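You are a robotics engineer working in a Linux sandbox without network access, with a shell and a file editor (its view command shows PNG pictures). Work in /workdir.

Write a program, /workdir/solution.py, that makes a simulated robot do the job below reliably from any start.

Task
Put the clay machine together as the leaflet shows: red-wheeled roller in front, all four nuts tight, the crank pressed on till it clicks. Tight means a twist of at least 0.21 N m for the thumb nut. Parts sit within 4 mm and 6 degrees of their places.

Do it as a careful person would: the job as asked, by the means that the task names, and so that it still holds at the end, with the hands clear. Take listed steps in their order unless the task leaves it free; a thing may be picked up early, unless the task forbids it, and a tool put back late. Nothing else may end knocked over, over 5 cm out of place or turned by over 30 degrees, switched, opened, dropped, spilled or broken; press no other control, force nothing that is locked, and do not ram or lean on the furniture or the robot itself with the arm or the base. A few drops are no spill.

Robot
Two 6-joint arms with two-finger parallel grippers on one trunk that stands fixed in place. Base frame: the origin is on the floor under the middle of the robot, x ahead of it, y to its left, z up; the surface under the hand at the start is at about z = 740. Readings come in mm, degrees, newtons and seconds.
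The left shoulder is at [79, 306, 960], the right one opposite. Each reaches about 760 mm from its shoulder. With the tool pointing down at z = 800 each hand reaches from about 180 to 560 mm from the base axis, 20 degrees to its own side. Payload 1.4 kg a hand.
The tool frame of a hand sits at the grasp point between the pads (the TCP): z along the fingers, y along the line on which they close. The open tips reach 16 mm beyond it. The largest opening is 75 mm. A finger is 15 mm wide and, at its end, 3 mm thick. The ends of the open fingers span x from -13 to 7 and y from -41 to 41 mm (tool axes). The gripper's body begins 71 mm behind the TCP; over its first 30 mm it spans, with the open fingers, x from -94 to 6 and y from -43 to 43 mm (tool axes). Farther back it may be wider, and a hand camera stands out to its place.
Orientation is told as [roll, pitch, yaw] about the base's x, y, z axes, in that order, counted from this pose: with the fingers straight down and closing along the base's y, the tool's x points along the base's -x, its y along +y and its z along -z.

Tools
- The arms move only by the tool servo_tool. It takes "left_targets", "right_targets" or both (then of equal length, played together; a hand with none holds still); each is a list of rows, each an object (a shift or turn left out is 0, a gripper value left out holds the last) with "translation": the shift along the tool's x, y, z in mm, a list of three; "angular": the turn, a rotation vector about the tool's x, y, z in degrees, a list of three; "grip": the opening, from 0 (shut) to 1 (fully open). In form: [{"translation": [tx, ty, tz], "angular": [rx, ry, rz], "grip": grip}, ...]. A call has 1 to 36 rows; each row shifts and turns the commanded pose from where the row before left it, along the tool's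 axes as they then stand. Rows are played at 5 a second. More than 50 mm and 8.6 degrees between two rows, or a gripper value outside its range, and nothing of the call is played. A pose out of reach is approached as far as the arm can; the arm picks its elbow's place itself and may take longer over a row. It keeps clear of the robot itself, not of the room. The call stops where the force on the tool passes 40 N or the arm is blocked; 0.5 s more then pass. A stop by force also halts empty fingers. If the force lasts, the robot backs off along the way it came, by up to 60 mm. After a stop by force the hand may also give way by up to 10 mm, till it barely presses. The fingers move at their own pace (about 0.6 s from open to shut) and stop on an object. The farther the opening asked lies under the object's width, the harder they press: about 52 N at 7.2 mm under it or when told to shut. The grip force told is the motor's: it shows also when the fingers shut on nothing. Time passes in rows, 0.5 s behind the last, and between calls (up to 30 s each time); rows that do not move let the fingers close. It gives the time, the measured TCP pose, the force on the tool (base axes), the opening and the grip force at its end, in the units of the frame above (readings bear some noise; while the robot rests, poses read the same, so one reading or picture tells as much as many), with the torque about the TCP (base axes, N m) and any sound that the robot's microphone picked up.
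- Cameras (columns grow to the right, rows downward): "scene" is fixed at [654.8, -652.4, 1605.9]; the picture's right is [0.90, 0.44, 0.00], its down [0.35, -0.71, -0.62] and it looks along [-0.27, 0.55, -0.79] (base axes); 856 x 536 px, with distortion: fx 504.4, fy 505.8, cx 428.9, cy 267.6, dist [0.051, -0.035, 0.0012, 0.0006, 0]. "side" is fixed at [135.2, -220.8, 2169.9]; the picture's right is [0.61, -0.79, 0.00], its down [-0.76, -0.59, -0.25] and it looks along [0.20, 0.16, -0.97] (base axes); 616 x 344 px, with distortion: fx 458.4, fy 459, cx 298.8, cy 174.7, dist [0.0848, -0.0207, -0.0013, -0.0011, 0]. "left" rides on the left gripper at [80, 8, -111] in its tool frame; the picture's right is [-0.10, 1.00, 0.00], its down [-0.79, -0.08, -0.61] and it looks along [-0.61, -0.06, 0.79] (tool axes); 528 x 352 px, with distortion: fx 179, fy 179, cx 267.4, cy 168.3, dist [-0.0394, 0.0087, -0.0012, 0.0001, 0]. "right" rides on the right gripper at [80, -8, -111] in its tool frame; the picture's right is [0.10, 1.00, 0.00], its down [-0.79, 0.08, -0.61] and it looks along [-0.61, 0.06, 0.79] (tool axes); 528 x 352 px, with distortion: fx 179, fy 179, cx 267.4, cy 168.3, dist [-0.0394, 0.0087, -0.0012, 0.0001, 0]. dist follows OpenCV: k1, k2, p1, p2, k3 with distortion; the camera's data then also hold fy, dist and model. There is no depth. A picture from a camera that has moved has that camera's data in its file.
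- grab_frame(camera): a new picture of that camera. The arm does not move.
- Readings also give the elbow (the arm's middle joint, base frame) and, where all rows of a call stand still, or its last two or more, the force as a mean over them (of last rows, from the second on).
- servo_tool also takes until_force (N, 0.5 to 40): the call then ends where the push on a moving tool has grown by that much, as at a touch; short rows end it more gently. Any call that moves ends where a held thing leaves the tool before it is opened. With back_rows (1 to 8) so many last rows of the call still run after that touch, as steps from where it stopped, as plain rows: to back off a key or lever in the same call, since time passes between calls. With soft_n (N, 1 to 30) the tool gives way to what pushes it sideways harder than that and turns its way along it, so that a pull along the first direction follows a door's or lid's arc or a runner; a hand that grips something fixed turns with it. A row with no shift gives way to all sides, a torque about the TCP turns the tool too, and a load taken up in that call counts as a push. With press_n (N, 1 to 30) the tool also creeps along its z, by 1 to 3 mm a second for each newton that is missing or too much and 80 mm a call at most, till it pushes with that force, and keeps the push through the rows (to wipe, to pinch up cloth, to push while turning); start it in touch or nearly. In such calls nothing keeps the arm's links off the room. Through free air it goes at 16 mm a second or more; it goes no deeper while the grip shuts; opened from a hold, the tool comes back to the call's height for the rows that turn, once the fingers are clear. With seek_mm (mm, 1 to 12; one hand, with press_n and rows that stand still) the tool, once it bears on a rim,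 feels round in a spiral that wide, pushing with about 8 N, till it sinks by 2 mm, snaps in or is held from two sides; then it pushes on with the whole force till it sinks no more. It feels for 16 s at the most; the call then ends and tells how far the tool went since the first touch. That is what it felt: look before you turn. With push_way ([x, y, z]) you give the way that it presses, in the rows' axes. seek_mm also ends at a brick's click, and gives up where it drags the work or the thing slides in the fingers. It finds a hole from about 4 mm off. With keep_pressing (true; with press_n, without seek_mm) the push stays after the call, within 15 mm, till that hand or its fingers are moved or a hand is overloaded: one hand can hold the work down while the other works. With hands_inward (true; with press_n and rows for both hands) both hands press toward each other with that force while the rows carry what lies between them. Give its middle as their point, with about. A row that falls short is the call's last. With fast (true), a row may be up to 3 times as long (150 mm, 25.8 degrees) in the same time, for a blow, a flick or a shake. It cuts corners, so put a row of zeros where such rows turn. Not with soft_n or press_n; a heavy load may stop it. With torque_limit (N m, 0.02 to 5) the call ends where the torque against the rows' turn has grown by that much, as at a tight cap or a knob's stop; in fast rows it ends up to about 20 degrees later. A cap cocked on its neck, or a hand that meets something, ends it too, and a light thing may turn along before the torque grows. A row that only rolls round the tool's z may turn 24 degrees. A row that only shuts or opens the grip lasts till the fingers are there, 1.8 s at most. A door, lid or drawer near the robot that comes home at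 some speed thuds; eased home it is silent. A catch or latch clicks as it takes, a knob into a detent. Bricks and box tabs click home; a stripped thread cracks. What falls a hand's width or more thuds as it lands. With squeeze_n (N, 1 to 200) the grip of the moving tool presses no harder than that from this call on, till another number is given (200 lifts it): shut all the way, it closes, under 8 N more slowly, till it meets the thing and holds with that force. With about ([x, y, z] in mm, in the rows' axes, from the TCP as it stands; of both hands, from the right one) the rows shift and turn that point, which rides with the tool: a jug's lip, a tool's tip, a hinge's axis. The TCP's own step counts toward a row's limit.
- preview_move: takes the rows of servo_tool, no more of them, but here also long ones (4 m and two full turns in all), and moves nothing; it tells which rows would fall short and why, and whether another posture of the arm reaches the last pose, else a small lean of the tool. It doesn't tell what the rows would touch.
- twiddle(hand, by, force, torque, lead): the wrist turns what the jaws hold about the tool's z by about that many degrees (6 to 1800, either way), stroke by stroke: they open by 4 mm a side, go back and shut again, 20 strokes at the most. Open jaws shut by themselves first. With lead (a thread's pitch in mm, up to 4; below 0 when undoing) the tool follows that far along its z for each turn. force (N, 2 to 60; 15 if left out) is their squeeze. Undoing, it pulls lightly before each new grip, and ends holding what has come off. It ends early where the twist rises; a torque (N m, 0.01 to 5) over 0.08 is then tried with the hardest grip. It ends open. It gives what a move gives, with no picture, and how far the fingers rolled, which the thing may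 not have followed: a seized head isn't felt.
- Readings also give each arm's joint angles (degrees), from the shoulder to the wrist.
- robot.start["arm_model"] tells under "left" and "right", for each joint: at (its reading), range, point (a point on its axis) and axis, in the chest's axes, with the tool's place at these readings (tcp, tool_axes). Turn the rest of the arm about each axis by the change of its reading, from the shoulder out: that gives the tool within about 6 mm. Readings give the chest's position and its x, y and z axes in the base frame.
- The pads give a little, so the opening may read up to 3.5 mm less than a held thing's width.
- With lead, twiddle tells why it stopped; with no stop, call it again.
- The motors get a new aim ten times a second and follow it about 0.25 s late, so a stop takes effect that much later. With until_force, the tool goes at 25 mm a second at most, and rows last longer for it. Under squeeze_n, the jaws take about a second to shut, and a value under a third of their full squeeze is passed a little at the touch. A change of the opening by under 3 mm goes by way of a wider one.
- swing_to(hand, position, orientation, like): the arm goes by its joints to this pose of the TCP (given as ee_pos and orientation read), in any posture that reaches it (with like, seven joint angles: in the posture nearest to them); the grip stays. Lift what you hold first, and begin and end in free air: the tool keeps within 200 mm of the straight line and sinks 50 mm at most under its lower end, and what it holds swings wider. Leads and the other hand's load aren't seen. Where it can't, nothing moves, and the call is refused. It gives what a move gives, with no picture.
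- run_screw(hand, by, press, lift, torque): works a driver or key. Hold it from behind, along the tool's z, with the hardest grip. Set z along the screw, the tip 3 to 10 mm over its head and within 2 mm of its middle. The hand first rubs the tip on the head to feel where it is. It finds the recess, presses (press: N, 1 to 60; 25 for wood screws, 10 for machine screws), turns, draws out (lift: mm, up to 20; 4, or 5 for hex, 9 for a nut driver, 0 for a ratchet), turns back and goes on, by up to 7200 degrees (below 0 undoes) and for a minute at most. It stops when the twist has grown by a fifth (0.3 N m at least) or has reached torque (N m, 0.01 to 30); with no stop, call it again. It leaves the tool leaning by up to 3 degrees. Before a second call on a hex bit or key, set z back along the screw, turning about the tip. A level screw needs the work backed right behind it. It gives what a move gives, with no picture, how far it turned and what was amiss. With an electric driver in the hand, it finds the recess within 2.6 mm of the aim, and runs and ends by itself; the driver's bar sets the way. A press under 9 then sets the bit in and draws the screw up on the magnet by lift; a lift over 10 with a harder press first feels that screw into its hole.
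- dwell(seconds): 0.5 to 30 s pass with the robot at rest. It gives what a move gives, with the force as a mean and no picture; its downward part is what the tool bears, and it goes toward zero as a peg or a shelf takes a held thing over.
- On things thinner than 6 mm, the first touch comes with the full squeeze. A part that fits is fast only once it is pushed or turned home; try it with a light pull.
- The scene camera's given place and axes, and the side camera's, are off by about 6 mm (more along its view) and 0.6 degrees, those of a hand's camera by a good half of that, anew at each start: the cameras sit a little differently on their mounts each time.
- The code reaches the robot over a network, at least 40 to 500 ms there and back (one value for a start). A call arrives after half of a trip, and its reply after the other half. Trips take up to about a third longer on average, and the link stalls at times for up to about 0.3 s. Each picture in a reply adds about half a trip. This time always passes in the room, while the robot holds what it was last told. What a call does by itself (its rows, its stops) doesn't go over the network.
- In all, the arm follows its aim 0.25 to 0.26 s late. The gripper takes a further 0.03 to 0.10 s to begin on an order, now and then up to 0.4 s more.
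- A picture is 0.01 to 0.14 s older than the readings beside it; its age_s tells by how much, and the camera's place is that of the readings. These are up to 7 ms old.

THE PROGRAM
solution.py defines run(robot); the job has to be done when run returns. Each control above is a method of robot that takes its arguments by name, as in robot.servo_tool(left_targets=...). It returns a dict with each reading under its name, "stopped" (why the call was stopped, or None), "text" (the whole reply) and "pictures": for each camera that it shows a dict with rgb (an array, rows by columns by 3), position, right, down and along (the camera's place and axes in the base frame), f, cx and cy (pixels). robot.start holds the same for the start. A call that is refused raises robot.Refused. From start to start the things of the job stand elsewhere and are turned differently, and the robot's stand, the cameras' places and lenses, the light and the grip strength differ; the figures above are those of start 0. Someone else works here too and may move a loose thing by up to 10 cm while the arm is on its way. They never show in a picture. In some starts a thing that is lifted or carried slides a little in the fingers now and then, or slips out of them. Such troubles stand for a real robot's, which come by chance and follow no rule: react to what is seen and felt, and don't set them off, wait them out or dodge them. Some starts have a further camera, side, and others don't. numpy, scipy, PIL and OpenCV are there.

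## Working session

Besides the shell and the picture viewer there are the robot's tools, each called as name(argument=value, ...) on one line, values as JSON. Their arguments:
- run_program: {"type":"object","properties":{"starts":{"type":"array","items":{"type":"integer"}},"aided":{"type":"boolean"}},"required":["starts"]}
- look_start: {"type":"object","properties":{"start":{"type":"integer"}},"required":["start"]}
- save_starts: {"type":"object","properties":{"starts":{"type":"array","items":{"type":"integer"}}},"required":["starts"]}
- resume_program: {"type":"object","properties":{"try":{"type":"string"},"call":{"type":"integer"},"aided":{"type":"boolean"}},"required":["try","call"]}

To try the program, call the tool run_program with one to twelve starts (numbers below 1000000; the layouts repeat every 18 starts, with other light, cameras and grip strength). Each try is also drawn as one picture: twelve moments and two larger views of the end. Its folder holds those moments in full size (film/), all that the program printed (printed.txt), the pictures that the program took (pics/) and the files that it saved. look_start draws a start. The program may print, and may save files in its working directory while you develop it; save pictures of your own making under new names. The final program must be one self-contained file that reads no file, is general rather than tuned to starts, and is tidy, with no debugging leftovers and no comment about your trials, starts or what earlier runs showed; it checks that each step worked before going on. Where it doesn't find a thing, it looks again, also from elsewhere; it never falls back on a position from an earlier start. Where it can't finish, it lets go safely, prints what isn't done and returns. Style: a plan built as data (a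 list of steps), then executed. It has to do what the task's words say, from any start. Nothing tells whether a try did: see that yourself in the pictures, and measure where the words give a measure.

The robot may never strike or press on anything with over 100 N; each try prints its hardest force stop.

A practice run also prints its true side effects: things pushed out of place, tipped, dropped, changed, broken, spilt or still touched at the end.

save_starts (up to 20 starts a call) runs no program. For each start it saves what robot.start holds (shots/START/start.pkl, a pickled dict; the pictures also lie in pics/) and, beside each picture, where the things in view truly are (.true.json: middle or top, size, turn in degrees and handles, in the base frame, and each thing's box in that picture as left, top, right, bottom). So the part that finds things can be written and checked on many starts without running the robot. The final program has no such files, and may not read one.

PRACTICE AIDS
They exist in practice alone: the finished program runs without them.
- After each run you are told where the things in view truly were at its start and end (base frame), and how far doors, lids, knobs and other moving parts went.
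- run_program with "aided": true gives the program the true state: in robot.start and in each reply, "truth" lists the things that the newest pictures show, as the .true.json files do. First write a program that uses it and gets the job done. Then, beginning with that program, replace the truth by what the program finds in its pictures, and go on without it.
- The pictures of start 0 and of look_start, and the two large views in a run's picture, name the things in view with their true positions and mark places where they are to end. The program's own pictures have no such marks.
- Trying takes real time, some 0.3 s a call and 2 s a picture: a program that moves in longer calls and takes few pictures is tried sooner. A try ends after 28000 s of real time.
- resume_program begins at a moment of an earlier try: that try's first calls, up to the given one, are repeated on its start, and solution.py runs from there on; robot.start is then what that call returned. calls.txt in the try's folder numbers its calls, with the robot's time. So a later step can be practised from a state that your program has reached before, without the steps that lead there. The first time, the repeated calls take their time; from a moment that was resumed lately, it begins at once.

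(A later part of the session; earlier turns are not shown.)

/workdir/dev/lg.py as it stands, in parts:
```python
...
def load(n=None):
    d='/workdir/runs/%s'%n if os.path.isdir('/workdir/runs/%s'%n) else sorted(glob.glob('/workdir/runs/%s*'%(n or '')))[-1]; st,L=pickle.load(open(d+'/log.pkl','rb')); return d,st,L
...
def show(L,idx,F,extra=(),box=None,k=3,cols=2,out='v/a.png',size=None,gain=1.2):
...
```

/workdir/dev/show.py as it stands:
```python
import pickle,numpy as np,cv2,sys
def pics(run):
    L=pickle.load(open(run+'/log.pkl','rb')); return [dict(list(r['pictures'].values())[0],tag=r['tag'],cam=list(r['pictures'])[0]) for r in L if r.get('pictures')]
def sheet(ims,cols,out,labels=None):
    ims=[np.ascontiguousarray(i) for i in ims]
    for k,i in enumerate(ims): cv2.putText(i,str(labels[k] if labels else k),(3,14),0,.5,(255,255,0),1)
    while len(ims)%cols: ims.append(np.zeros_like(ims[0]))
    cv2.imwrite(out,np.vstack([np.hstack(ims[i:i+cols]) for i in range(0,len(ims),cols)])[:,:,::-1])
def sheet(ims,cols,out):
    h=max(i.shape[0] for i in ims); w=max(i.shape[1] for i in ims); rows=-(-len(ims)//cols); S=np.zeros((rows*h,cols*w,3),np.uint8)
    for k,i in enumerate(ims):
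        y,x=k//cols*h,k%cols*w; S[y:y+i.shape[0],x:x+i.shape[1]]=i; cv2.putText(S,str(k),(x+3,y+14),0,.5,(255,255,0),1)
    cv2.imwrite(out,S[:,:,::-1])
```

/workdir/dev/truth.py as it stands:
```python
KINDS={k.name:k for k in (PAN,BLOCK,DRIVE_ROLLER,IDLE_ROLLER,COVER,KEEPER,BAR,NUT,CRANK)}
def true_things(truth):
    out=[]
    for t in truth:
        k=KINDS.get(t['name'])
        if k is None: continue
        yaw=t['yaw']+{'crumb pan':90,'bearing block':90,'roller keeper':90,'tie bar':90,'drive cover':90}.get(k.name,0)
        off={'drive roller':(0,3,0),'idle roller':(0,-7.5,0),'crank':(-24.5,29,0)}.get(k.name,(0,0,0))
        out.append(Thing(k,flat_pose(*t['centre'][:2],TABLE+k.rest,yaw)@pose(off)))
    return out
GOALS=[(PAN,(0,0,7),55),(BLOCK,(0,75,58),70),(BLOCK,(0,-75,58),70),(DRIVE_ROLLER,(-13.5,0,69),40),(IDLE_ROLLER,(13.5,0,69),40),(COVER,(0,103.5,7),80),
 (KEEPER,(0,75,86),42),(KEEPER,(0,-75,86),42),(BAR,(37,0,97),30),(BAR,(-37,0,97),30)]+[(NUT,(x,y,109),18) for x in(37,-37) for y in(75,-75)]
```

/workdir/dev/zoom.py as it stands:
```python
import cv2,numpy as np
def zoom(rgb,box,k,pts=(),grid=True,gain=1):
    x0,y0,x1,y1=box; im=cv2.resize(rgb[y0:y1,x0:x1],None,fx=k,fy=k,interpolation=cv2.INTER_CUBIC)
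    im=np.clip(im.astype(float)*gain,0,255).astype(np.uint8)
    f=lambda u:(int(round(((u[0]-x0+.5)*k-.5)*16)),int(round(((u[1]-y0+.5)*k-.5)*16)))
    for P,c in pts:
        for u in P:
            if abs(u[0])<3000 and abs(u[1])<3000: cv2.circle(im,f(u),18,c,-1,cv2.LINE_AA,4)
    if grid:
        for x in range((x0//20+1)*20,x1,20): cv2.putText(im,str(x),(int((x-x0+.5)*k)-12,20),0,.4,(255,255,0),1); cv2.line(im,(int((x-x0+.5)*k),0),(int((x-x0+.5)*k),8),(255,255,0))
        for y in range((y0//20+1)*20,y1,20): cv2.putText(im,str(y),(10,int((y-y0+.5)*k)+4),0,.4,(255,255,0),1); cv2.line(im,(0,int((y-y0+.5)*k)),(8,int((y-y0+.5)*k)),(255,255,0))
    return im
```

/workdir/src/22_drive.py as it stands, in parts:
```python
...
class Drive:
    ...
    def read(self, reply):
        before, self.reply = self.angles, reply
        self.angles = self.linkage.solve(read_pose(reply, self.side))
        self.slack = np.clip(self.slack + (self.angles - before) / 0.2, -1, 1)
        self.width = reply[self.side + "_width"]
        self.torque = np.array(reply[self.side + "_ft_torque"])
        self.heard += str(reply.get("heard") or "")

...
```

```bash
cd /workdir; cat src/70_crank.py src/80_plan.py src/40_hand.py; cat dev/d3.py dev/x9.py
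```

```text
# ---------------------------------------------------------------- the crank

def way_to_press(hand, grip, seat, others, reach):
    """The best way to bring the crank to its seat from reach mm outside; it may stand at any angle on its shaft."""
    angles = np.arange(-30, 91, 7.5)
    places = np.array([seat @ pose(rotation=turn(EY, angle)) for angle in angles])
    tools = places @ grip.tool
    outside = shifted(tools, -reach * seat[:3, 1])
    costs = np.maximum(hand.strain(tools), hand.strain(outside)) + (90 - angles) / 200

    def crowded(index):
        points = carry(tools[index], gripper_points(round(grip.width + 8)))
        return crowding(min(clearance(points, others), points[:, 2].min() - TABLE), 8)

    cost, index = cheapest(costs, crowded)
    return Way() if index is None else Way(cost, tools[index], places[index])


def press_on(bench, step):
    """Starts the crank on the shaft and presses it home, harder and harder until it clicks."""
    hand, way = fetch(bench, step)
    crank, drive, out = hand.load, hand.drive, -bench.frame.place[:3, 1]
    hover(bench, hand, shifted(way.place, (step.entry + 18) * out))
    drive.heard = ""

    def clicked():
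        return "click" in drive.heard or "snap" in drive.heard

    def push(force):
        """Pushes along the shaft with so many newtons, or pulls; gives how far the crank then is from its seat."""
        lead = drive.leading([home], hand.calibration.angles(shifted(hand.tool(), 10 * np.sign(force) * out)))[0][0]
        drive.anchor()
        drive.send(np.linspace(drive.aim, lead + drive.yielding(home, -force * out), 5)[[1, 2, 3, 4, 4]])
        bench.robot.say("   press", force, six(inverse(way.place) @ hand.load_place()), drive.width, drive.heard, drive.reply["stopped"])  # dev
        return (hand.load_place() - way.place)[:3, 3] @ out

    with hand.way_out(shifted(way.tool, (step.entry + 18) * out)):
        mouth = find_way_in(bench, hand, shifted(way.place, step.entry * out), np.c_[EX, EZ, -EY])
        home = hand.calibration.angles(shifted(mouth, -step.entry * out) @ inverse(hand.held))
        for force in range(1, 30, 4):
            if not clicked():
                push(force)
        if not clicked() and push(-6) > 2.5:
            raise Setback("the crank does not click on")
    let_go(hand, step.place(bench) @ pose(rotation=turn(EY, 90)), 10)
    crank.fitted = True
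# ---------------------------------------------------------------- the plan

@dataclass
class Step:
    name: str
    action: object                # action(bench, step) does it, or raises a Setback
    kind: Kind = None
    seat: tuple = (0, 0, 0)       # the part's place in the machine's axes
    entry: float = 0.0            # how far from its seat it meets the machine
    start: object = onto_studs    # how it is started there
    perches: tuple = ()           # where else it may come to rest

    def place(self, bench):
        return bench.frame.place @ pose(self.seat)

    def way(self, bench, hand, grip):
        others = [thing for thing in bench.others() if thing.fitted or thing.kind is not self.kind]
        if self.kind is CRANK:
            return way_to_press(hand, grip, self.place(bench), others, self.entry + 12)
        return way_to_set(hand, self.kind, grip, self.place(bench), others, self.entry + 12)


def look_around(bench, step):
    bench.survey()


def look_over(bench, step):
    """Looks at the finished machine from several sides: each part that shows must be seen in its seat."""
    parts = [thing for thing in bench.things if thing.kind in PARTS]
    shown, confirmed = set(), set()
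    for hand, spot in product(bench.hands, BEARINGS):
        view = bench.look_at(hand, *spot)
        for part in parts:
            fit = bench.measure(hand, view, part)
            if fit.count > 40:
                shown.add(part)
            if fit.score > 0.38 and sits(inverse(part.place) @ view.camera @ fit.place, 5):
                confirmed.add(part)
            bench.robot.say("   over", part.kind.name, "%.2f" % fit.score, fit.count, six(inverse(part.place) @ view.camera @ fit.place))  # dev
        if confirmed >= set(parts):
            break
    if shown - confirmed:
        raise Failure("not seen in place: " + ", ".join(part.kind.name for part in shown - confirmed))


ON_A_RAIL = tuple(pose((6 * side, 0, 2.4), turn(EY, -5 * side)) for side in (-1, 1))
STUDS = {"rear left": (STUD_X, STUD_Y), "front left": (-STUD_X, STUD_Y),
         "rear right": (STUD_X, -STUD_Y), "front right": (-STUD_X, -STUD_Y)}

PLAN = [
    Step("find the frame and the parts", look_around),
    Step("set the crumb pan in", set_in, PAN, (0, 0, 8), 40, between_rails, ON_A_RAIL),
    Step("set the left bearing block on", set_in, BLOCK, (0, STUD_Y, 60), 67),
    Step("set the right bearing block on", set_in, BLOCK, (0, -STUD_Y, 60), 67),
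    Step("lay the red-wheeled roller in front", set_in, DRIVE_ROLLER, (-13.5, 0, 72), 27, into_slots),
    Step("lay the blue-wheeled roller behind it", set_in, IDLE_ROLLER, (13.5, 0, 72), 27, into_slots),
    Step("set the drive cover on", set_in, COVER, (0, 103, 8), 80, into_bay),
    Step("set the left roller keeper on", set_in, KEEPER, (0, STUD_Y, 88.5), 38.5),
    Step("set the right roller keeper on", set_in, KEEPER, (0, -STUD_Y, 88.5), 38.5),
    Step("set the rear tie bar on", set_in, BAR, (STUD_X, 0, 99.5), 27.5),
    Step("set the front tie bar on", set_in, BAR, (-STUD_X, 0, 99.5), 27.5),
    *(Step(f"{verb} the {corner} nut", action, NUT, (*stud, 111.5), 15.5)
      for corner, stud in STUDS.items() for verb, action in (("start", start_nut), ("tighten", tighten))),
    Step("press the crank on", press_on, CRANK, (-13.5, -94, 72), 15),
    Step("look the machine over", look_over),
]


def carry_out(bench, step):
    """Does one step of the plan, trying again in another way after each setback."""
    bench.failed_trips = []
    for _ in range(10):
        bench.trip = None
        try:
            free_hands(bench)
            return step.action(bench, step)
        except (Setback, bench.robot.Refused) as setback:
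            print(f"{step.name}: {str(setback)[:100]}")
            bench.robot.say("SETBACK", step.name, setback)  # dev
            if bench.trip is not None:
                bench.failed_trips.append(bench.trip)
    raise Failure("too many setbacks")


def stand_clear(bench):
    """Puts down whatever is held and takes the hands away."""
    for _ in range(3):
        with suppress(Setback, bench.robot.Refused):
            free_hands(bench)
            bench.make_way()
            return


def run(robot):
    bench = Bench(robot)
    for index, step in enumerate(PLAN):
        robot.checkpoint(str(index), (bench, index))  # dev
        try:
            carry_out(bench, step)
        except Failure as failure:
            print(f"Stopped: {failure}. Not done: " + "; ".join(left.name for left in PLAN[index:]))
            break
    else:
        print("The clay machine is put together.")
    robot.checkpoint("end", (bench, index))  # dev
    stand_clear(bench)
    bench.overview()  # dev
# ---------------------------------------------------------------- a hand with its camera

class Setback(Exception):
    """Something did not go as planned; the step may be tried again."""


class Failure(Exception):
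    """The work cannot go on."""


def tool_pose(position, azimuth, pitch=0.0, roll=0.0):
    """The fingers point down, pitched forward toward the azimuth; roll tilts the line on which they close."""
    return pose(position, turn(EZ, azimuth) @ turn(EX, roll) @ turn(EY, -pitch) * [-1, 1, -1])


class Hand:
    """One arm, steered by where its tool truly is."""

    CRUISE = TABLE + 205
    RESERVE = np.array([2.5, 2.5, 7, 2.5, 5, 2.5])

    def __init__(self, robot, side):
        self.robot, self.side = robot, side
        self.drive = Drive(robot, side)
        self.linkage = self.drive.linkage
        self.calibration = Calibration(self.linkage, pose((500, 0, TABLE)))
        self.parked = np.array([-45, -12, 107, 69, 90, 0.0])
        self.load = self.grip = self.grasped = self.held = None
        view, outline = View(robot.start["pictures"][side]), finger_outline(self.drive.width)
        guess = inverse(view.camera) @ read_pose(robot.start, side)
        fits = [fit_shape(view, outline, guess, spread(3, 0.4), start=s) for s in sweep(view, outline, guess, 3.5, 0)]
        self.mount = max(fits, key=lambda fit: fit.score, default=Fit(guess)).place

    def tool(self):
        return self.calibration.tool(self.drive.angles, self.drive.slack)

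    def distance(self, point):
        """How far a point lies from the axis on which the whole arm turns."""
        return np.linalg.norm((point - self.linkage.points[0])[:2])

    def load_place(self):
        return self.tool() @ self.held

    def look(self):
        view = View(self.robot.grab_frame(camera=self.side)["pictures"][self.side])
        view.camera = self.tool() @ inverse(self.mount)
        view.mask_gripper(self.mount, self.drive.width)
        return view

    def room(self, tools):
        """The degrees that each joint has left at these poses, as it is read and as it truly stands."""
        low, high = self.linkage.limits.T + [[4, 4, 28, 4, 8, 4], [-98, -4, -25, -4, -8, -4]]
        angles = np.array([self.calibration.angles(tools), self.linkage.solve(inverse(self.calibration.stand()) @ tools)])
        return np.minimum(angles - low, high - angles).min(0)

    def strain(self, tools):
        """How near its limits the arm is at these poses: zero at ease, a hundred where a joint's reserve is used up."""
        room = self.room(tools)
        cramped = 2 * np.maximum(1 - room / [32, 8, 20, 8, 8, 8], 0) ** 2
        return (cramped + 100 * np.maximum(-room / self.RESERVE, 0) ** 3).sum(-1)

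    def within_reach(self, tool, shift=True):
        """The pose, tilted outward and, if it may shift, drawn in toward the shoulder as far as the arm needs."""
        inward = unit((self.linkage.points[0] - tool[:3, 3]) * [1, 1, 0])
        steps, tilts = lattice(np.arange(-60, 240, 5) if shift else [0], np.arange(0, 41, 2.5)).T
        rotations = Rotation.from_rotvec(np.outer(tilts, np.cross(EZ, inward)), degrees=True).as_matrix()
        choices = poses(tool[:3, 3] + np.outer(steps, inward), rotations @ tool[:3, :3])
        return choices[np.argmin(self.strain(choices) + abs(steps) / 25 + tilts / (8 if shift else 0.5))]

    def line(self, start, end, pace):
        """Joint angles that take the tool straight from pose to pose, at about pace millimetres a row."""
        first, last = self.calibration.angles(np.array([start, end]))
        count = max(np.linalg.norm(end[:3, 3] - start[:3, 3]) / pace, abs(last - first).max() / 6)
        share = eased(int(count) + 3)[:, None]
        arc = self.calibration.tool(first + share * (last - first))
        straight = start[:3, 3] + share * (end[:3, 3] - start[:3, 3])
        allowed = np.minimum(self.room(arc), 0) - 1
        for bow in np.linspace(0, 1, 6):
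            tools = poses(straight + bow * (arc[:, :3, 3] - straight), arc[:, :3, :3])
            if (self.room(tools) > allowed).all():
                break
        return self.calibration.angles(tools, np.clip((last - first) / 0.3, -1, 1))

    def curve(self, tools):
        """Joint angles for a close sequence of poses."""
        return self.calibration.angles(tools, np.clip(np.gradient(self.calibration.angles(tools), axis=0) / 0.1, -1, 1))

    def move(self, *targets, pace=10.0, opening=None, free=True):
        """Moves straight through the targets, as far as the arm can; tells whether it got there."""
        corners = [self.tool(), *targets]
        return self.drive.follow(np.vstack([self.line(a, b, pace) for a, b in zip(corners, corners[1:])]), opening, free)

    def glide(self, *targets, **manner):
        """Moves straight through targets that have to be reached."""
        if (self.room(np.array(targets)) < -self.RESERVE).any():
            raise Setback(f"the {self.side} arm cannot reach there")
        if not self.move(*targets, **manner):
            raise Setback(f"the {self.side} arm was stopped ({self.drive.reply['stopped']})")

    def rise(self, height):
        """Draws the hand up, the first stretch quite straight."""
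        tool = self.tool()
        self.move(self.within_reach(lifted(tool, 25), shift=False), self.within_reach(lifted(tool, height)), pace=8, free=False)

    def travel(self, target, opening=None):
        """Goes to a pose high over everything that stands on the table."""
        hanging = 0 if self.load is None else target[2, 3] - carry(target @ self.held, self.load.kind.shape.points)[:, 2].min()
        height = self.CRUISE + max(0, hanging - 35)
        corners = [self.within_reach(lifted(end, height - end[2, 3])) for end in (self.tool(), target)
                   if end[2, 3] < height - 15]
        self.glide(*corners, target, pace=25, opening=opening)

    def park(self):
        self.travel(self.calibration.tool(self.parked))

    def jaws(self, opening):
        """Opens or shuts the fingers; gives the width at which they stand."""
        self.drive.send([self.drive.aim] * 2, {0: opening})
        return self.drive.width

    @contextmanager
    def way_out(self, tool):
        """After a setback in a tight spot, the hand backs out to this pose with what it holds."""
        try:
            yield
        except Setback:
            self.move(tool, free=False)
            raise
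# detector test on logged surveys: python dev/d3.py 'GLOB' [kind names]
exec(open('/workdir/dev/lg.py').read())
def survey(d):
    st,L=pickle.load(open(d+'/log.pkl','rb')); b=Recorder(Rb).restore(open(d+'/ck_%d.pkl'%(0 if d[5:8]<'028' else 1)+'','rb').read())[0]; V=[]; T={}
    for c in b.fixed: v=View(st['pictures'][c]); v.camera=b.fixed[c]; V.append(v)
    for r in [st]+L:
        for t in r.get('truth',[]): T[t['name'],tuple(t['centre'])]=t
        if r.get('call')=='grab_frame':
            v=view_of(r); c=r['args']['camera']
            if c in b.fixed: v.camera=b.fixed[c]
            else: v.mask_gripper(r['mount'],75)
            V.append(v)
        if 'stock' in r: break
    return b,V,list(T.values())
if __name__=='__main__':
  K=[k for k in PARTS if not sys.argv[2:] or any(a in k.name for a in sys.argv[2:])]
  for d in sorted(glob.glob('runs/%s'%sys.argv[1])):
    if not os.path.exists(d+'/log.pkl'): continue
    b,V,T=survey(d); true=[t for t in true_things(T) if t.kind in K]; F=b.frame.place; t1=time.time(); h=b.hands[0]
    standing=b.things[:2]+[Thing(SHOULDERS,h.calibration.stand()@pose((0,0,960)))]; S=[]; per=[]
    for v in V:
        v.tints=tints_of(v,F); s=list(parts_in(v,K,F@pose((-20,0,0)),(290,540),standing)); S+=s; per.append(s)
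    t2=time.time(); found=agree_on(S,{k:k.count for k in K})
    for t in true: t.place=h.calibration.stand()@t.place
    print(d,'t %.1f'%(t2-t1),'per view',[sum(any(alike(t,x) for _,x in s) for t in true) for s in per])
    line=[]
    for t in true:
        m=[f for f in found if alike(t,f)]
        line.append('%s %s'%(t.kind.name.split()[-1],'%.2f/%.0f'%(m[0].merit,m[0].distance(t.place)) if m else 'MISSED'))
    print('  ',*line,sep=', ')
    print('   WRONG',[(f.kind.name,six(f.place)[[0,1,5]],round(float(f.merit),2)) for f in found if not any(alike(t,f) for t in true)],'rivals',[(x.kind.name,round(float(x.merit),2),round(min(x.distance(t.place) for t in true))) for m,x in sorted(S,key=lambda s:-getattr(s[1],'merit',0)) if hasattr(x,'merit') and min(x.distance(t.place) for t in true)>60][:4],flush=True)
_plain = run
def run(robot):
    keep = []
    _B = Bench.__init__
    def init(s, r): _B(s, r); keep.append(s)
    Bench.__init__ = init
    _plain(robot)
    b = keep[0]
    if np.linalg.norm(b.frame.place[:2, 3] - (560, -60)) < 24 and all(t.fitted for t in b.things):
        step = PLAN[-3]; seat = step.place(b); nut = min((t for t in b.things if t.kind is NUT), key=lambda t: t.distance(seat))
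        hand, grip, first, last = best_stroke(b, nut, seat); d = hand.drive; robot.tag = 'strip'
        hand.travel(hand.within_reach(around(seat, [first], 45, grip)[0]), opening=46); b.observe(hand)
        for limit in (0.25, 0.5, 0.8, 1.2, 2.0):
            hand.glide(around(seat, [first], 10, grip)[0], around(seat, [first], 0, grip)[0], pace=6); hand.jaws(0); d.heard = ''
            aims, _ = d.leading(hand.curve(around(seat, arc(first, last), -1, grip)), d.angles)
            d.send([*aims, aims[-1]], torque_limit=limit)
            robot.say('strip', limit, first - yaw_of(inverse(seat) @ hand.tool() @ inverse(grip.tool)), d.torque, d.heard, d.reply['stopped'], [(t['centre'], t['yaw']) for t in d.reply.get('truth', []) if 'nut' in t['name']])
            d.relax({1: 46})
        hand.rise(70); b.make_way()
```

```bash
cd /workdir; cat runs/028_start3/said.txt | cut -c1-170; cat runs/028_start3/printed.txt
```

```text
[0] checkpoint 0 call 0
[18] checkpoint 1 call 18
[18] set the crumb pan in left cost 0.8 az -90 pitch 22.5 [0. 0. 8.] None
[34] checkpoint 2 call 34
[34] set the left bearing block on left cost 0.0 az 0 pitch 22.5 [0. 0. 4.] None
[53] checkpoint 3 call 53
[53] set the right bearing block on left cost 0.6 az 0 pitch 15.0 [0. 0. 4.] None
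[95] checkpoint 4 call 95
[95] lay the red-wheeled roller in front left cost 3.0 az -90 pitch -7.5 [ 0.  0. -8.] None
[113] checkpoint 5 call 113
[113] lay the blue-wheeled roller behind it left cost 1.5 az -90 pitch 7.5 [ 0.  0. -7.] None
[131] checkpoint 6 call 131
[131] set the drive cover on left cost 0.9 az -90 pitch 22.5 [ 0.   2.  89.5] None
[150] checkpoint 7 call 150
[150] set the left roller keeper on left cost 0.0 az 0 pitch 22.5 [0. 0. 0.] None
[168] checkpoint 8 call 168
[168] set the right roller keeper on left cost 0.0 az 0 pitch 22.5 [0. 0. 0.] None
[172] SETBACK set the right roller keeper on the roller keeper is not where it was
[172] set the right roller keeper on left cost 0.1 az 180 pitch 15.0 [0. 0. 0.] None
[190] checkpoint 9 call 190
[190] set the rear tie bar on left cost 0.1 az -90 pitch 15.0 [0.  0.  1.5] None
[232] checkpoint 10 call 232
[232] set the front tie bar on left cost 0.0 az -90 pitch 22.5 [0.  0.  1.5] None
[248] checkpoint 11 call 248
[248] start the rear left nut left cost 0.1 az 0 pitch 22.5 [0. 0. 3.] None
[266] checkpoint 12 call 266
[328]    tight 0.0 0.72
[328] checkpoint 13 call 328
[328] start the front left nut left cost 0.1 az 0 pitch 22.5 [0. 0. 3.] None
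[343] checkpoint 14 call 343
[406]    tight 0.0 0.495
[406] checkpoint 15 call 406
[406] start the rear right nut left cost 0.0 az 0 pitch 22.5 [0. 0. 3.] None
[421] checkpoint 16 call 421
[488]    tight 0.0 0.32
[488] checkpoint 17 call 488
[488] start the front right nut left cost 2.7 az 0 pitch -7.5 [0. 0. 3.] None
[490] SETBACK start the front right nut the thumb nut is not where it was
[493] start the front right nut left cost 3.3 az 0 pitch -7.5 [0. 0. 3.] None
[495] SETBACK start the front right nut the thumb nut is not where it was
[514] SETBACK start the front right nut no thumb nut is to be seen
[525] start the front right nut left cost 5.1 az 0 pitch -7.5 [0. 0. 3.] None
[527] SETBACK start the front right nut the thumb nut is not where it was
[530] start the front right nut left cost 7.9 az 0 pitch -15.0 [0. 0. 3.] [218.29 551.77 740.     0.     0.   150.01]
[532] SETBACK start the front right nut the thumb nut is not where it was
[551] SETBACK start the front right nut no thumb nut is to be seen
[562] start the front right nut left cost 9.1 az 0 pitch 0.0 [0. 0. 3.] None
[564] SETBACK start the front right nut the thumb nut is not where it was
[567] start the front right nut left cost 10.0 az 0 pitch -15.0 [0. 0. 3.] [218.29 551.77 740.     0.     0.   150.01]
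[569] SETBACK start the front right nut the thumb nut is not where it was
[588] SETBACK start the front right nut no thumb nut is to be seen
[599] start the front right nut left cost 11.4 az 0 pitch 0.0 [0. 0. 3.] [188.29 551.77 740.     0.     0.   150.01]
[613] start the front right nut left cost 0.0 az 0 pitch 22.5 [0. 0. 3.] None
[629] checkpoint 18 call 629
[707]    tight 0.0 0.33999999999999997
[707] checkpoint 19 call 707
[707] press the crank on left cost 2.3 az 0 pitch 22.5 [ 25. -23.  -6.] None
[726]    press 1 [ 1.18  1.62 -0.81 -0.17  0.11  0.39] 4.8  None
[727]    press 5 [ 1.72  5.4  -1.22  0.32  0.24  0.24] 4.8  None
[728]    press 9 [ 1.25  8.42 -0.65  0.67  0.26  0.31] 4.8 snap None
[731] checkpoint 20 call 731
[733]    over thumb nut 0.77 47 [ 0.1   0.11 -1.11  0.   -0.2  -0.  ]
[733]    over thumb nut 0.74 49 [ 0.35  0.12 -1.48  0.1  -0.11  0.  ]
[733]    over roller keeper 0.67 37 [-0.22  0.28 -1.18  0.06 -0.17  0.09]
[733]    over tie bar 0.79 165 [ 0.14  0.86  0.17  0.07 -1.2   0.01]
[733]    over crumb pan 0.79 56 [ 0.14  0.18 -0.88  0.15  0.01 -0.04]
[733]    over drive roller 0.71 48 [ 0.01  0.23 -1.41  0.03 -0.    0.16]
[733]    over thumb nut 0.71 43 [ 0.27  0.17 -1.04 -0.21 -0.29 -0.  ]
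[733]    over crank 0.77 18 [ 0.8   0.98  0.02 -0.22 -0.    1.48]
[733]    over tie bar 0.67 166 [ 0.95 -0.38 -0.82  0.3  -2.36  0.27]
[733]    over bearing block 0.88 24 [-0.39  0.38 -0.55 -0.52 -0.13 -0.27]
[733]    over idle roller 0.66 61 [ 0.08  0.75 -2.47 -0.19 -0.    0.33]
[733]    over bearing block 0.77 48 [-0.14 -0.21  0.36  0.41  0.2  -0.34]
[733]    over drive cover 0.70 142 [ 0.68 -0.32 -2.86 -0.46  0.49  0.49]
[733]    over roller keeper 0.71 70 [-0.34 -0.16  0.08 -0.1  -0.6  -0.22]
[733]    over thumb nut 0.69 53 [ 0.28  0.29 -1.28 -0.39 -0.45  0.  ]
[733] checkpoint end call 733
set the right roller keeper on: the roller keeper is not where it was
start the front right nut: the thumb nut is not where it was
start the front right nut: the thumb nut is not where it was
start the front right nut: no thumb nut is to be seen
start the front right nut: the thumb nut is not where it was
start the front right nut: the thumb nut is not where it was
start the front right nut: no thumb nut is to be seen
start the front right nut: the thumb nut is not where it was
start the front right nut: the thumb nut is not where it was
start the front right nut: no thumb nut is to be seen
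The clay machine is put together.
```

```bash
cd /workdir; cat runs/028_start10/said.txt | cut -c1-170
```

```text
[0] checkpoint 0 call 0
[25] checkpoint 1 call 25
[25] set the crumb pan in left cost 2.5 az -90 pitch 7.5 [ 0. 20.  8.] None
[59] checkpoint 2 call 59
[59] set the left bearing block on left cost 0.0 az 0 pitch 22.5 [0. 0. 4.] None
[79] checkpoint 3 call 79
[79] set the right bearing block on left cost 1.1 az 180 pitch 30.0 [0. 0. 4.] None
[98] checkpoint 4 call 98
[98] lay the red-wheeled roller in front left cost 0.6 az -90 pitch 22.5 [ 0.  0. -8.] None
[115] checkpoint 5 call 115
[115] lay the blue-wheeled roller behind it left cost 0.5 az -90 pitch 22.5 [ 0.  0. -7.] None
[131] checkpoint 6 call 131
[131] set the drive cover on left cost 0.1 az 0 pitch 22.5 [ 0.   2.  89.5] None
[149] checkpoint 7 call 149
[149] set the left roller keeper on left cost 0.0 az 0 pitch 22.5 [0. 0. 0.] None
[167] checkpoint 8 call 167
[167] set the right roller keeper on left cost 6.5 az 180 pitch 22.5 [0. 0. 0.] [611.32 227.68 752.     0.     0.   150.01]
[180] set the right roller keeper on left cost 0.4 az 0 pitch 30.0 [0. 0. 0.] None
[196] checkpoint 9 call 196
[196] set the rear tie bar on right cost 2.5 az -90 pitch 45.0 [0.  0.  1.5] None
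[218] checkpoint 10 call 218
[218] set the front tie bar on right cost 4.4 az 90 pitch 45.0 [0.  0.  1.5] None
[239] checkpoint 11 call 239
[239] start the rear left nut left cost 0.1 az 0 pitch 22.5 [0. 0. 3.] None
[258] checkpoint 12 call 258
[350]    tight 0.0 0.63
[350] checkpoint 13 call 350
[350] start the front left nut left cost 0.0 az 0 pitch 22.5 [0. 0. 3.] None
[364] checkpoint 14 call 364
[426]    tight 0.0 0.5499999999999999
[426] checkpoint 15 call 426
[426] start the rear right nut right cost 0.9 az 0 pitch 30.0 [0. 0. 3.] None
[447] checkpoint 16 call 447
[539]    tight 0.0 0.6
[539] checkpoint 17 call 539
[539] start the front right nut left cost 0.1 az 0 pitch 22.5 [0. 0. 3.] None
[556] checkpoint 18 call 556
[631]    tight 0.0 0.53
[631] checkpoint 19 call 631
[631] press the crank on right cost 2.5 az 0 pitch 30.0 [ 25. -23.  -6.] None
[644]    press 1 [-1.34  1.56 -0.44 -0.08 -0.25  0.05] 4.9  None
[645]    press 5 [-1.94  6.43 -0.05  0.66 -0.2   0.15] 4.9 snap None
[648] checkpoint 20 call 648
[651]    over thumb nut 0.67 37 [-0.54 -0.76  0.12  0.03 -0.31 -0.  ]
[651]    over thumb nut 0.70 64 [-0.27 -0.5   0.14  0.17 -0.62  0.  ]
[651]    over roller keeper 0.60 56 [0.   0.34 1.98 0.66 0.24 0.08]
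[651]    over thumb nut 0.76 54 [-0.1  -0.72 -0.25  0.22 -0.35  0.  ]
[651]    over tie bar 0.65 162 [-0.    0.92 -0.34  0.2   2.35 -0.13]
[651]    over thumb nut 0.69 60 [-0.59 -0.52  0.41 -0.07 -0.8  -0.  ]
[651]    over tie bar 0.80 167 [-0.52  0.29  0.3  -0.23 -1.66 -0.47]
[651]    over bearing block 0.78 29 [-0.21 -0.64 -0.07  0.01 -0.15 -0.45]
[651]    over roller keeper 0.73 69 [-0.13 -0.28  1.06 -0.23 -0.51 -0.08]
[651]    over drive cover 0.52 154 [ 0.25  0.44 -1.76  1.53  0.34 -1.09]
[651]    over bearing block 0.76 41 [ 0.67  0.73  0.59 -0.83 -0.51 -0.57]
[651]    over crumb pan 0.79 49 [-0.69 -0.49  0.    0.1  -0.55 -0.36]
[651]    over crank 0.00 0 [-0.  0. -0.  0.  0.  0.]
[651]    over drive roller 0.78 42 [-0.14  0.01 -0.99 -0.06  0.    0.08]
[651]    over idle roller 0.63 53 [-0.13 -0.08 -0.39 -0.41  0.    0.3 ]
[653]    over thumb nut 0.71 65 [ 0.16 -0.65  1.45  0.48 -0.44  0.  ]
[653]    over thumb nut 0.71 64 [ 0.57 -0.57  0.59  0.99 -0.53  0.  ]
[653]    over roller keeper 0.63 77 [ 0.03  0.    0.36  0.66 -0.36 -0.33]
[653]    over thumb nut 0.68 27 [ 0.47 -0.45  0.13  0.23 -0.05  0.  ]
[653]    over tie bar 0.65 169 [-0.94  0.58  0.42  0.22  2.22 -0.21]
[653]    over thumb nut 0.66 68 [ 0.39 -0.5   1.1   0.31 -0.06  0.  ]
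[653]    over tie bar 0.76 181 [ 0.35 -0.34  0.95  0.19 -1.78 -0.14]
[653]    over bearing block 0.77 42 [-0.03 -0.28  0.66 -0.3  -0.35  0.24]
[653]    over roller keeper 0.77 54 [ 0.15 -0.49  2.47  0.23  0.2   0.05]
[653]    over drive cover 0.69 82 [ 1.84 -0.93 -2.31 -0.13  0.13 -0.25]
[653]    over bearing block 0.75 21 [-0.12  0.45  1.64 -0.14 -0.05  0.23]
[653]    over crumb pan 0.82 54 [ 0.41 -0.41  0.13 -0.08  0.27  0.27]
[653]    over crank 0.46 60 [ 0.3   1.06  0.73  0.14  1.38 -0.81]
[653]    over drive roller 0.77 54 [ 0.26 -0.13  0.84 -0.17 -0.    0.03]
[653]    over idle roller 0.60 80 [ 0.29 -0.13  0.71 -0.64  0.    0.08]
[653] checkpoint end call 653
```

```bash
cd /workdir; python dev/tr.py 028_start3 486 503 nut | cut -c1-330; python dev/tr.py 028_start3 523 532 nut | cut -c1-330;  python dev/tr.py 028_start3 560 569 nut | cut -c1-330; python dev/tr.py 028_start3 598 614 nut | cut -c1-330; python dev/tr.py 028_start3 168 176 keeper | cut -c1-330; cat dev/env.py
```

```text
486 tighten l 2 [482 432 875] w45.9   [('thumb nut', [324, 486, 860], 177, 0), ('thumb nut', [182, 436, 748], -48, 0), ('thumb nut', [482, 433, 860], 68, 0), ('thumb nut', [376, 539, 860], 38, 0)]
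487 tighten l 0 [482 432 875] w45.9   
488 tighten l 16 [483 431 943] w45.9   
489 take thu l 27 [174 452 834] w52.1   
490 take thu pic left frame 0.54 190 mv [ 0.   0.1  0.  -0.   0.  -0. ] part 0.20 58 [174. 434. 740.] y45 t0 paint 0.24 stock []  
491 take thu l 15 [ 229  465 1015] w52.1   
492 take thu pic scene  
493 take thu pic side stock [('thumb nu', [178.0, 432.0], 45, np.float64(0.63))]  
494 take thu l 15 [174 450 832] w52.1   
495 take thu pic left frame 0.57 199 mv [-0.2  0.1 -0.1 -0.  -0.   0. ] part 0.16 58 [174. 436. 740.] y45 t0 paint 0.12 stock []  
496 take thu l 15 [ 229  466 1015] w52.1   
497 take thu pic scene  
498 take thu pic side stock []  
499 take thu l 13 [214 674 964] w52.1   
500 take thu pic left frame 0.62 441 mv [ 0.1 -0.  -0.   0.  -0.   0. ]  
501 take thu l 11 [150 536 958] w52.1   
502 take thu pic left frame 0.63 1113 mv [-0.2  0.   0.   0.  -0.  -0. ]  
503 take thu l 25 [608 272 968] w52.1   
523 take thu pic left frame 0.00 0 mv [ 0.  0.  0. -0.  0. -0.]  [('thumb nut', [324, 486, 860], 177, 0), ('thumb nut', [182, 436, 748], -48, 0), ('thumb nut', [482, 433, 860], 68, 0), ('thumb nut', [376, 539, 860], 38, 0)]
524 take thu l 11 [467 188 951] w52.1   
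525 take thu pic left frame 0.54 364 mv [-0.  -0.1 -0.   0.  -0.   0. ] stock [('thumb nu', [178.0, 432.0], 45, np.float64(0.7))]  
526 take thu l 26 [171 448 833] w52.1   
527 take thu pic left frame 0.52 184 mv [ 0.1  0.   0.   0.   0.  -0. ] part 0.16 60 [195. 428. 740.] y45 t0 paint 0.00 stock []  
528 take thu l 15 [ 229  467 1015] w52.1   
529 take thu pic scene  
530 take thu pic side stock [('thumb nu', [178.0, 432.0], 45, np.float64(0.62))]  
531 take thu l 15 [172 450 830] w52.1   
532 take thu pic left frame 0.64 356 mv [-0.2  0.  -0.  -0.  -0.   0. ] part 0.18 59 [176. 432. 740.] y45 t0 paint 0.00 stock []  
560 take thu pic left frame 0.00 0 mv [ 0.  0.  0.  0. -0.  0.]  [('thumb nut', [324, 486, 860], 177, 0), ('thumb nut', [182, 436, 748], -48, 0), ('thumb nut', [482, 433, 860], 68, 0), ('thumb nut', [376, 539, 860], 38, 0)]
561 take thu l 11 [466 190 950] w52.1   
562 take thu pic left frame 0.57 406 mv [ 0. -0. -0.  0. -0.  0.] stock [('thumb nu', [178.0, 432.0], 45, np.float64(0.69))]  
563 take thu l 26 [172 451 836] w52.1   
564 take thu pic left frame 0.60 229 mv [-0.1  0.  -0.  -0.  -0.  -0. ] part 0.12 63 [174. 437. 740.] y45 t0 paint 0.00 stock []  
565 take thu l 16 [ 227  467 1014] w52.1   
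566 take thu pic scene  
567 take thu pic side stock [('thumb nu', [178.0, 432.0], 45, np.float64(0.63))]  
568 take thu l 15 [173 452 831] w52.1   
569 take thu pic left frame 0.63 374 mv [-0.1  0.   0.  -0.  -0.   0. ] part 0.23 58 [176. 431. 740.] y45 t0 paint 0.03 stock []  
598 take thu l 11 [465 188 950] w52.1   [('thumb nut', [324, 486, 860], 177, 0), ('thumb nut', [182, 436, 748], -48, 0), ('thumb nut', [482, 433, 860], 68, 0), ('thumb nut', [376, 539, 860], 38, 0)]
599 take thu pic left frame 0.55 395 mv [-0. -0. -0.  0. -0.  0.] stock [('thumb nu', [178.0, 432.0], 45, np.float64(0.71))]  
600 take thu l 26 [174 449 837] w52.1   
601 take thu pic left frame 0.61 197 mv [-0.  0. -0. -0. -0. -0.] part 0.42 62 [178. 431. 740.] y45 t0 paint 0.75  
602 take thu l 9 [172 450 791] w52.1   
603 take thu pic left frame 0.65 74 mv [0. 0. 0. 0. 0. 0.] part 0.46 64 [178. 432. 740.] y45 t0 paint 0.75  
604 take thu l 9 [174 450 763] w52.1  {'miss': [0.5, -1.4, -0.1]} 
605 take thu l 2 [174 451 763] w25.1   [('thumb nut', [182, 434, 749], -53, 6)]
606 take thu l 13 [177 452 809] w25.1   [('thumb nut', [185, 437, 795], -53, 5)]
607 lay l 33 [177 560 948] w25.1   [('thumb nut', [191, 542, 932], 66, 1)]
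608 lay l 14 [177 576 806] w25.1   [('thumb nut', [191, 558, 788], 82, 2)]
609 lay pic left frame 0.58 13 mv [0. 0. 0. 0. 0. 0.] load 0.69 42 [-0.1  0.  -0.1 -0.  -0.1 -0. ] slid False  
610 lay l 13 [177 574 766] w25.1   [('thumb nut', [192, 555, 748], 82, 2)]
611 lay l 2 [177 574 766] w25.1   
612 lay l 2 [176 574 766] w41.2   [('thumb nut', [192, 555, 748], 82, 0)]
613 lay l 16 [177 572 836] w41.2   
614 take thu l 33 [177 573 952] w52.2   
168 set roll pic left frame 0.62 712 mv [ 0.1 -0.1  0.1 -0.   0.   0. ] part 0.73 128 [343. 509. 830.] y45 t1 paint -1.00 {'seen': [-0.5, 1.6, 1.6, 0.0, 0.0, -0.0]} [('roller ke', [350, 513, 828], 135, 0), ('roller ke', [169, 644, 752], -151, 0)]
169 take rol l 28 [158 658 853] w42.1   
170 take rol pic left frame 0.00 0 mv [0. 0. 0. 0. 0. 0.] part 0.80 146 [165. 639. 753.] y118 t0 paint 1.00  
171 take rol l 9 [158 661 807] w42.1   [('roller ke', [248, 674, 752], -152, 0)]
172 take rol pic left frame 0.00 0 mv [0. 0. 0. 0. 0. 0.] part 0.03 139 [164. 641. 753.] y118 t0 paint 0.03 stock [('roller k', [244.0, 669.0], 118, np.float64(0.39))]  
173 take rol l 24 [239 692 854] w42.1   
174 take rol pic left frame 0.00 0 mv [0. 0. 0. 0. 0. 0.] part 0.77 142 [243. 670. 753.] y118 t0 paint 1.00  
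175 take rol l 9 [237 690 807] w42.1   
176 take rol pic left frame 0.00 0 mv [0. 0. 0. 0. 0. 0.] part 0.79 148 [243. 670. 753.] y118 t0 paint 1.00  
import sys,glob,pickle,json,os,time
sys.path.insert(0,'/workdir/dev')
for _f in sorted(glob.glob('/workdir/src/*.py')): exec(compile(open(_f).read(),_f,'exec'))
from show import pics,sheet
from zoom import zoom
np.set_printoptions(precision=2,suppress=True,linewidth=200)
def overlay(v,items,box=None,k=3,gain=1.2,size=None):
    pts=[];cols=[(255,0,255),(255,255,0),(0,255,0),(0,255,255),(255,80,0)]
    for i,(s,T) in enumerate(items):
        P,_=v.visible_edges(s,T,[o for j,o in enumerate(items) if j!=i]); 
        if len(P): pts.append((v.project(carry(T,P)),cols[i%5]))
    if box is None:
        A=np.vstack([p for p,_ in pts]) if pts else np.array([[264,100.]]); c=(A.min(0)+A.max(0))/2; w,h=size or (np.ptp(A,axis=0)+30).astype(int)
        x0=int(np.clip(c[0]-w/2,0,v.size[0]-w));y0=int(np.clip(c[1]-h/2,0,v.size[1]-h)); box=(x0,y0,x0+w,y0+h)
    return zoom(v.rgb,box,k,pts,grid=False,gain=gain)
def bundle(build,p,free,views,places,sig,widths=(2,1.5,1,1,.7,.7),verbose=True):
    p=dict(p); places=list(places); n=len(free); G=list(places)
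    for w in widths:
        s=build(p); alt=[]
        for k in free:
            a=build({**p,k:p[k]+1e-6}); a.points=np.array([x[0] for x in a.samples])[s.kept]; a.tangents=s.tangents; alt.append(a)
        data=[]
        for v,T in zip(views,places):
            eye=inverse(T)[:3,3]; P,D=s.contours(eye); keep=v.shows(carry(T,P))&~s.hides(eye,P)
            J,o,st=match_edges(v,P[keep],D[keep],T,np.ceil(2*w+1))
            Js=np.stack([((a.contours(eye)[0]-P)[keep]*J[:,:3]).sum(1)*1e6 for a in alt],1); data.append((Js,J,o,st))
        x=np.zeros(n+6*len(views))
        for it in range(6):
            H=np.diag(np.r_[np.ones(n)*.05,np.tile(1/sig**2,len(views))]); b=-H@np.r_[np.zeros(n),np.concatenate([as_six(inverse(g)@T) for g,T in zip(G,places)])]; sc=[]
            for i,(Js,J,o,st) in enumerate(data):
                ix=np.r_[np.arange(n),n+6*i+np.arange(6)]; A=np.c_[Js,J]; f,wt=best_peaks(o,st,A@x[ix],w)
                H[np.ix_(ix,ix)]+=(A.T*wt)@A; b[ix]+=A.T@(wt*f); sc.append(wt.mean())
            x=np.linalg.solve(H,b)
        for k,d in zip(free,x): p[k]+=d
        places=[T@nudge(x[n+6*i:n+6*i+6]) for i,T in enumerate(places)]
    if verbose: print({k:(round(float(p[k]),2),round(float(e),2)) for k,e in zip(free,np.sqrt(np.diag(np.linalg.inv(H))))},np.array(sc))
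    return p,places
```

```bash
cd /workdir; cat > /tmp/a.py <<'E'
exec(open('/workdir/dev/lg.py').read())
d,st,L=load('028_start3')
show(L,[490,495,564,601],None,k=2,box=(100,0,440,260))
E
python /tmp/a.py
```

```text
(no output)
```

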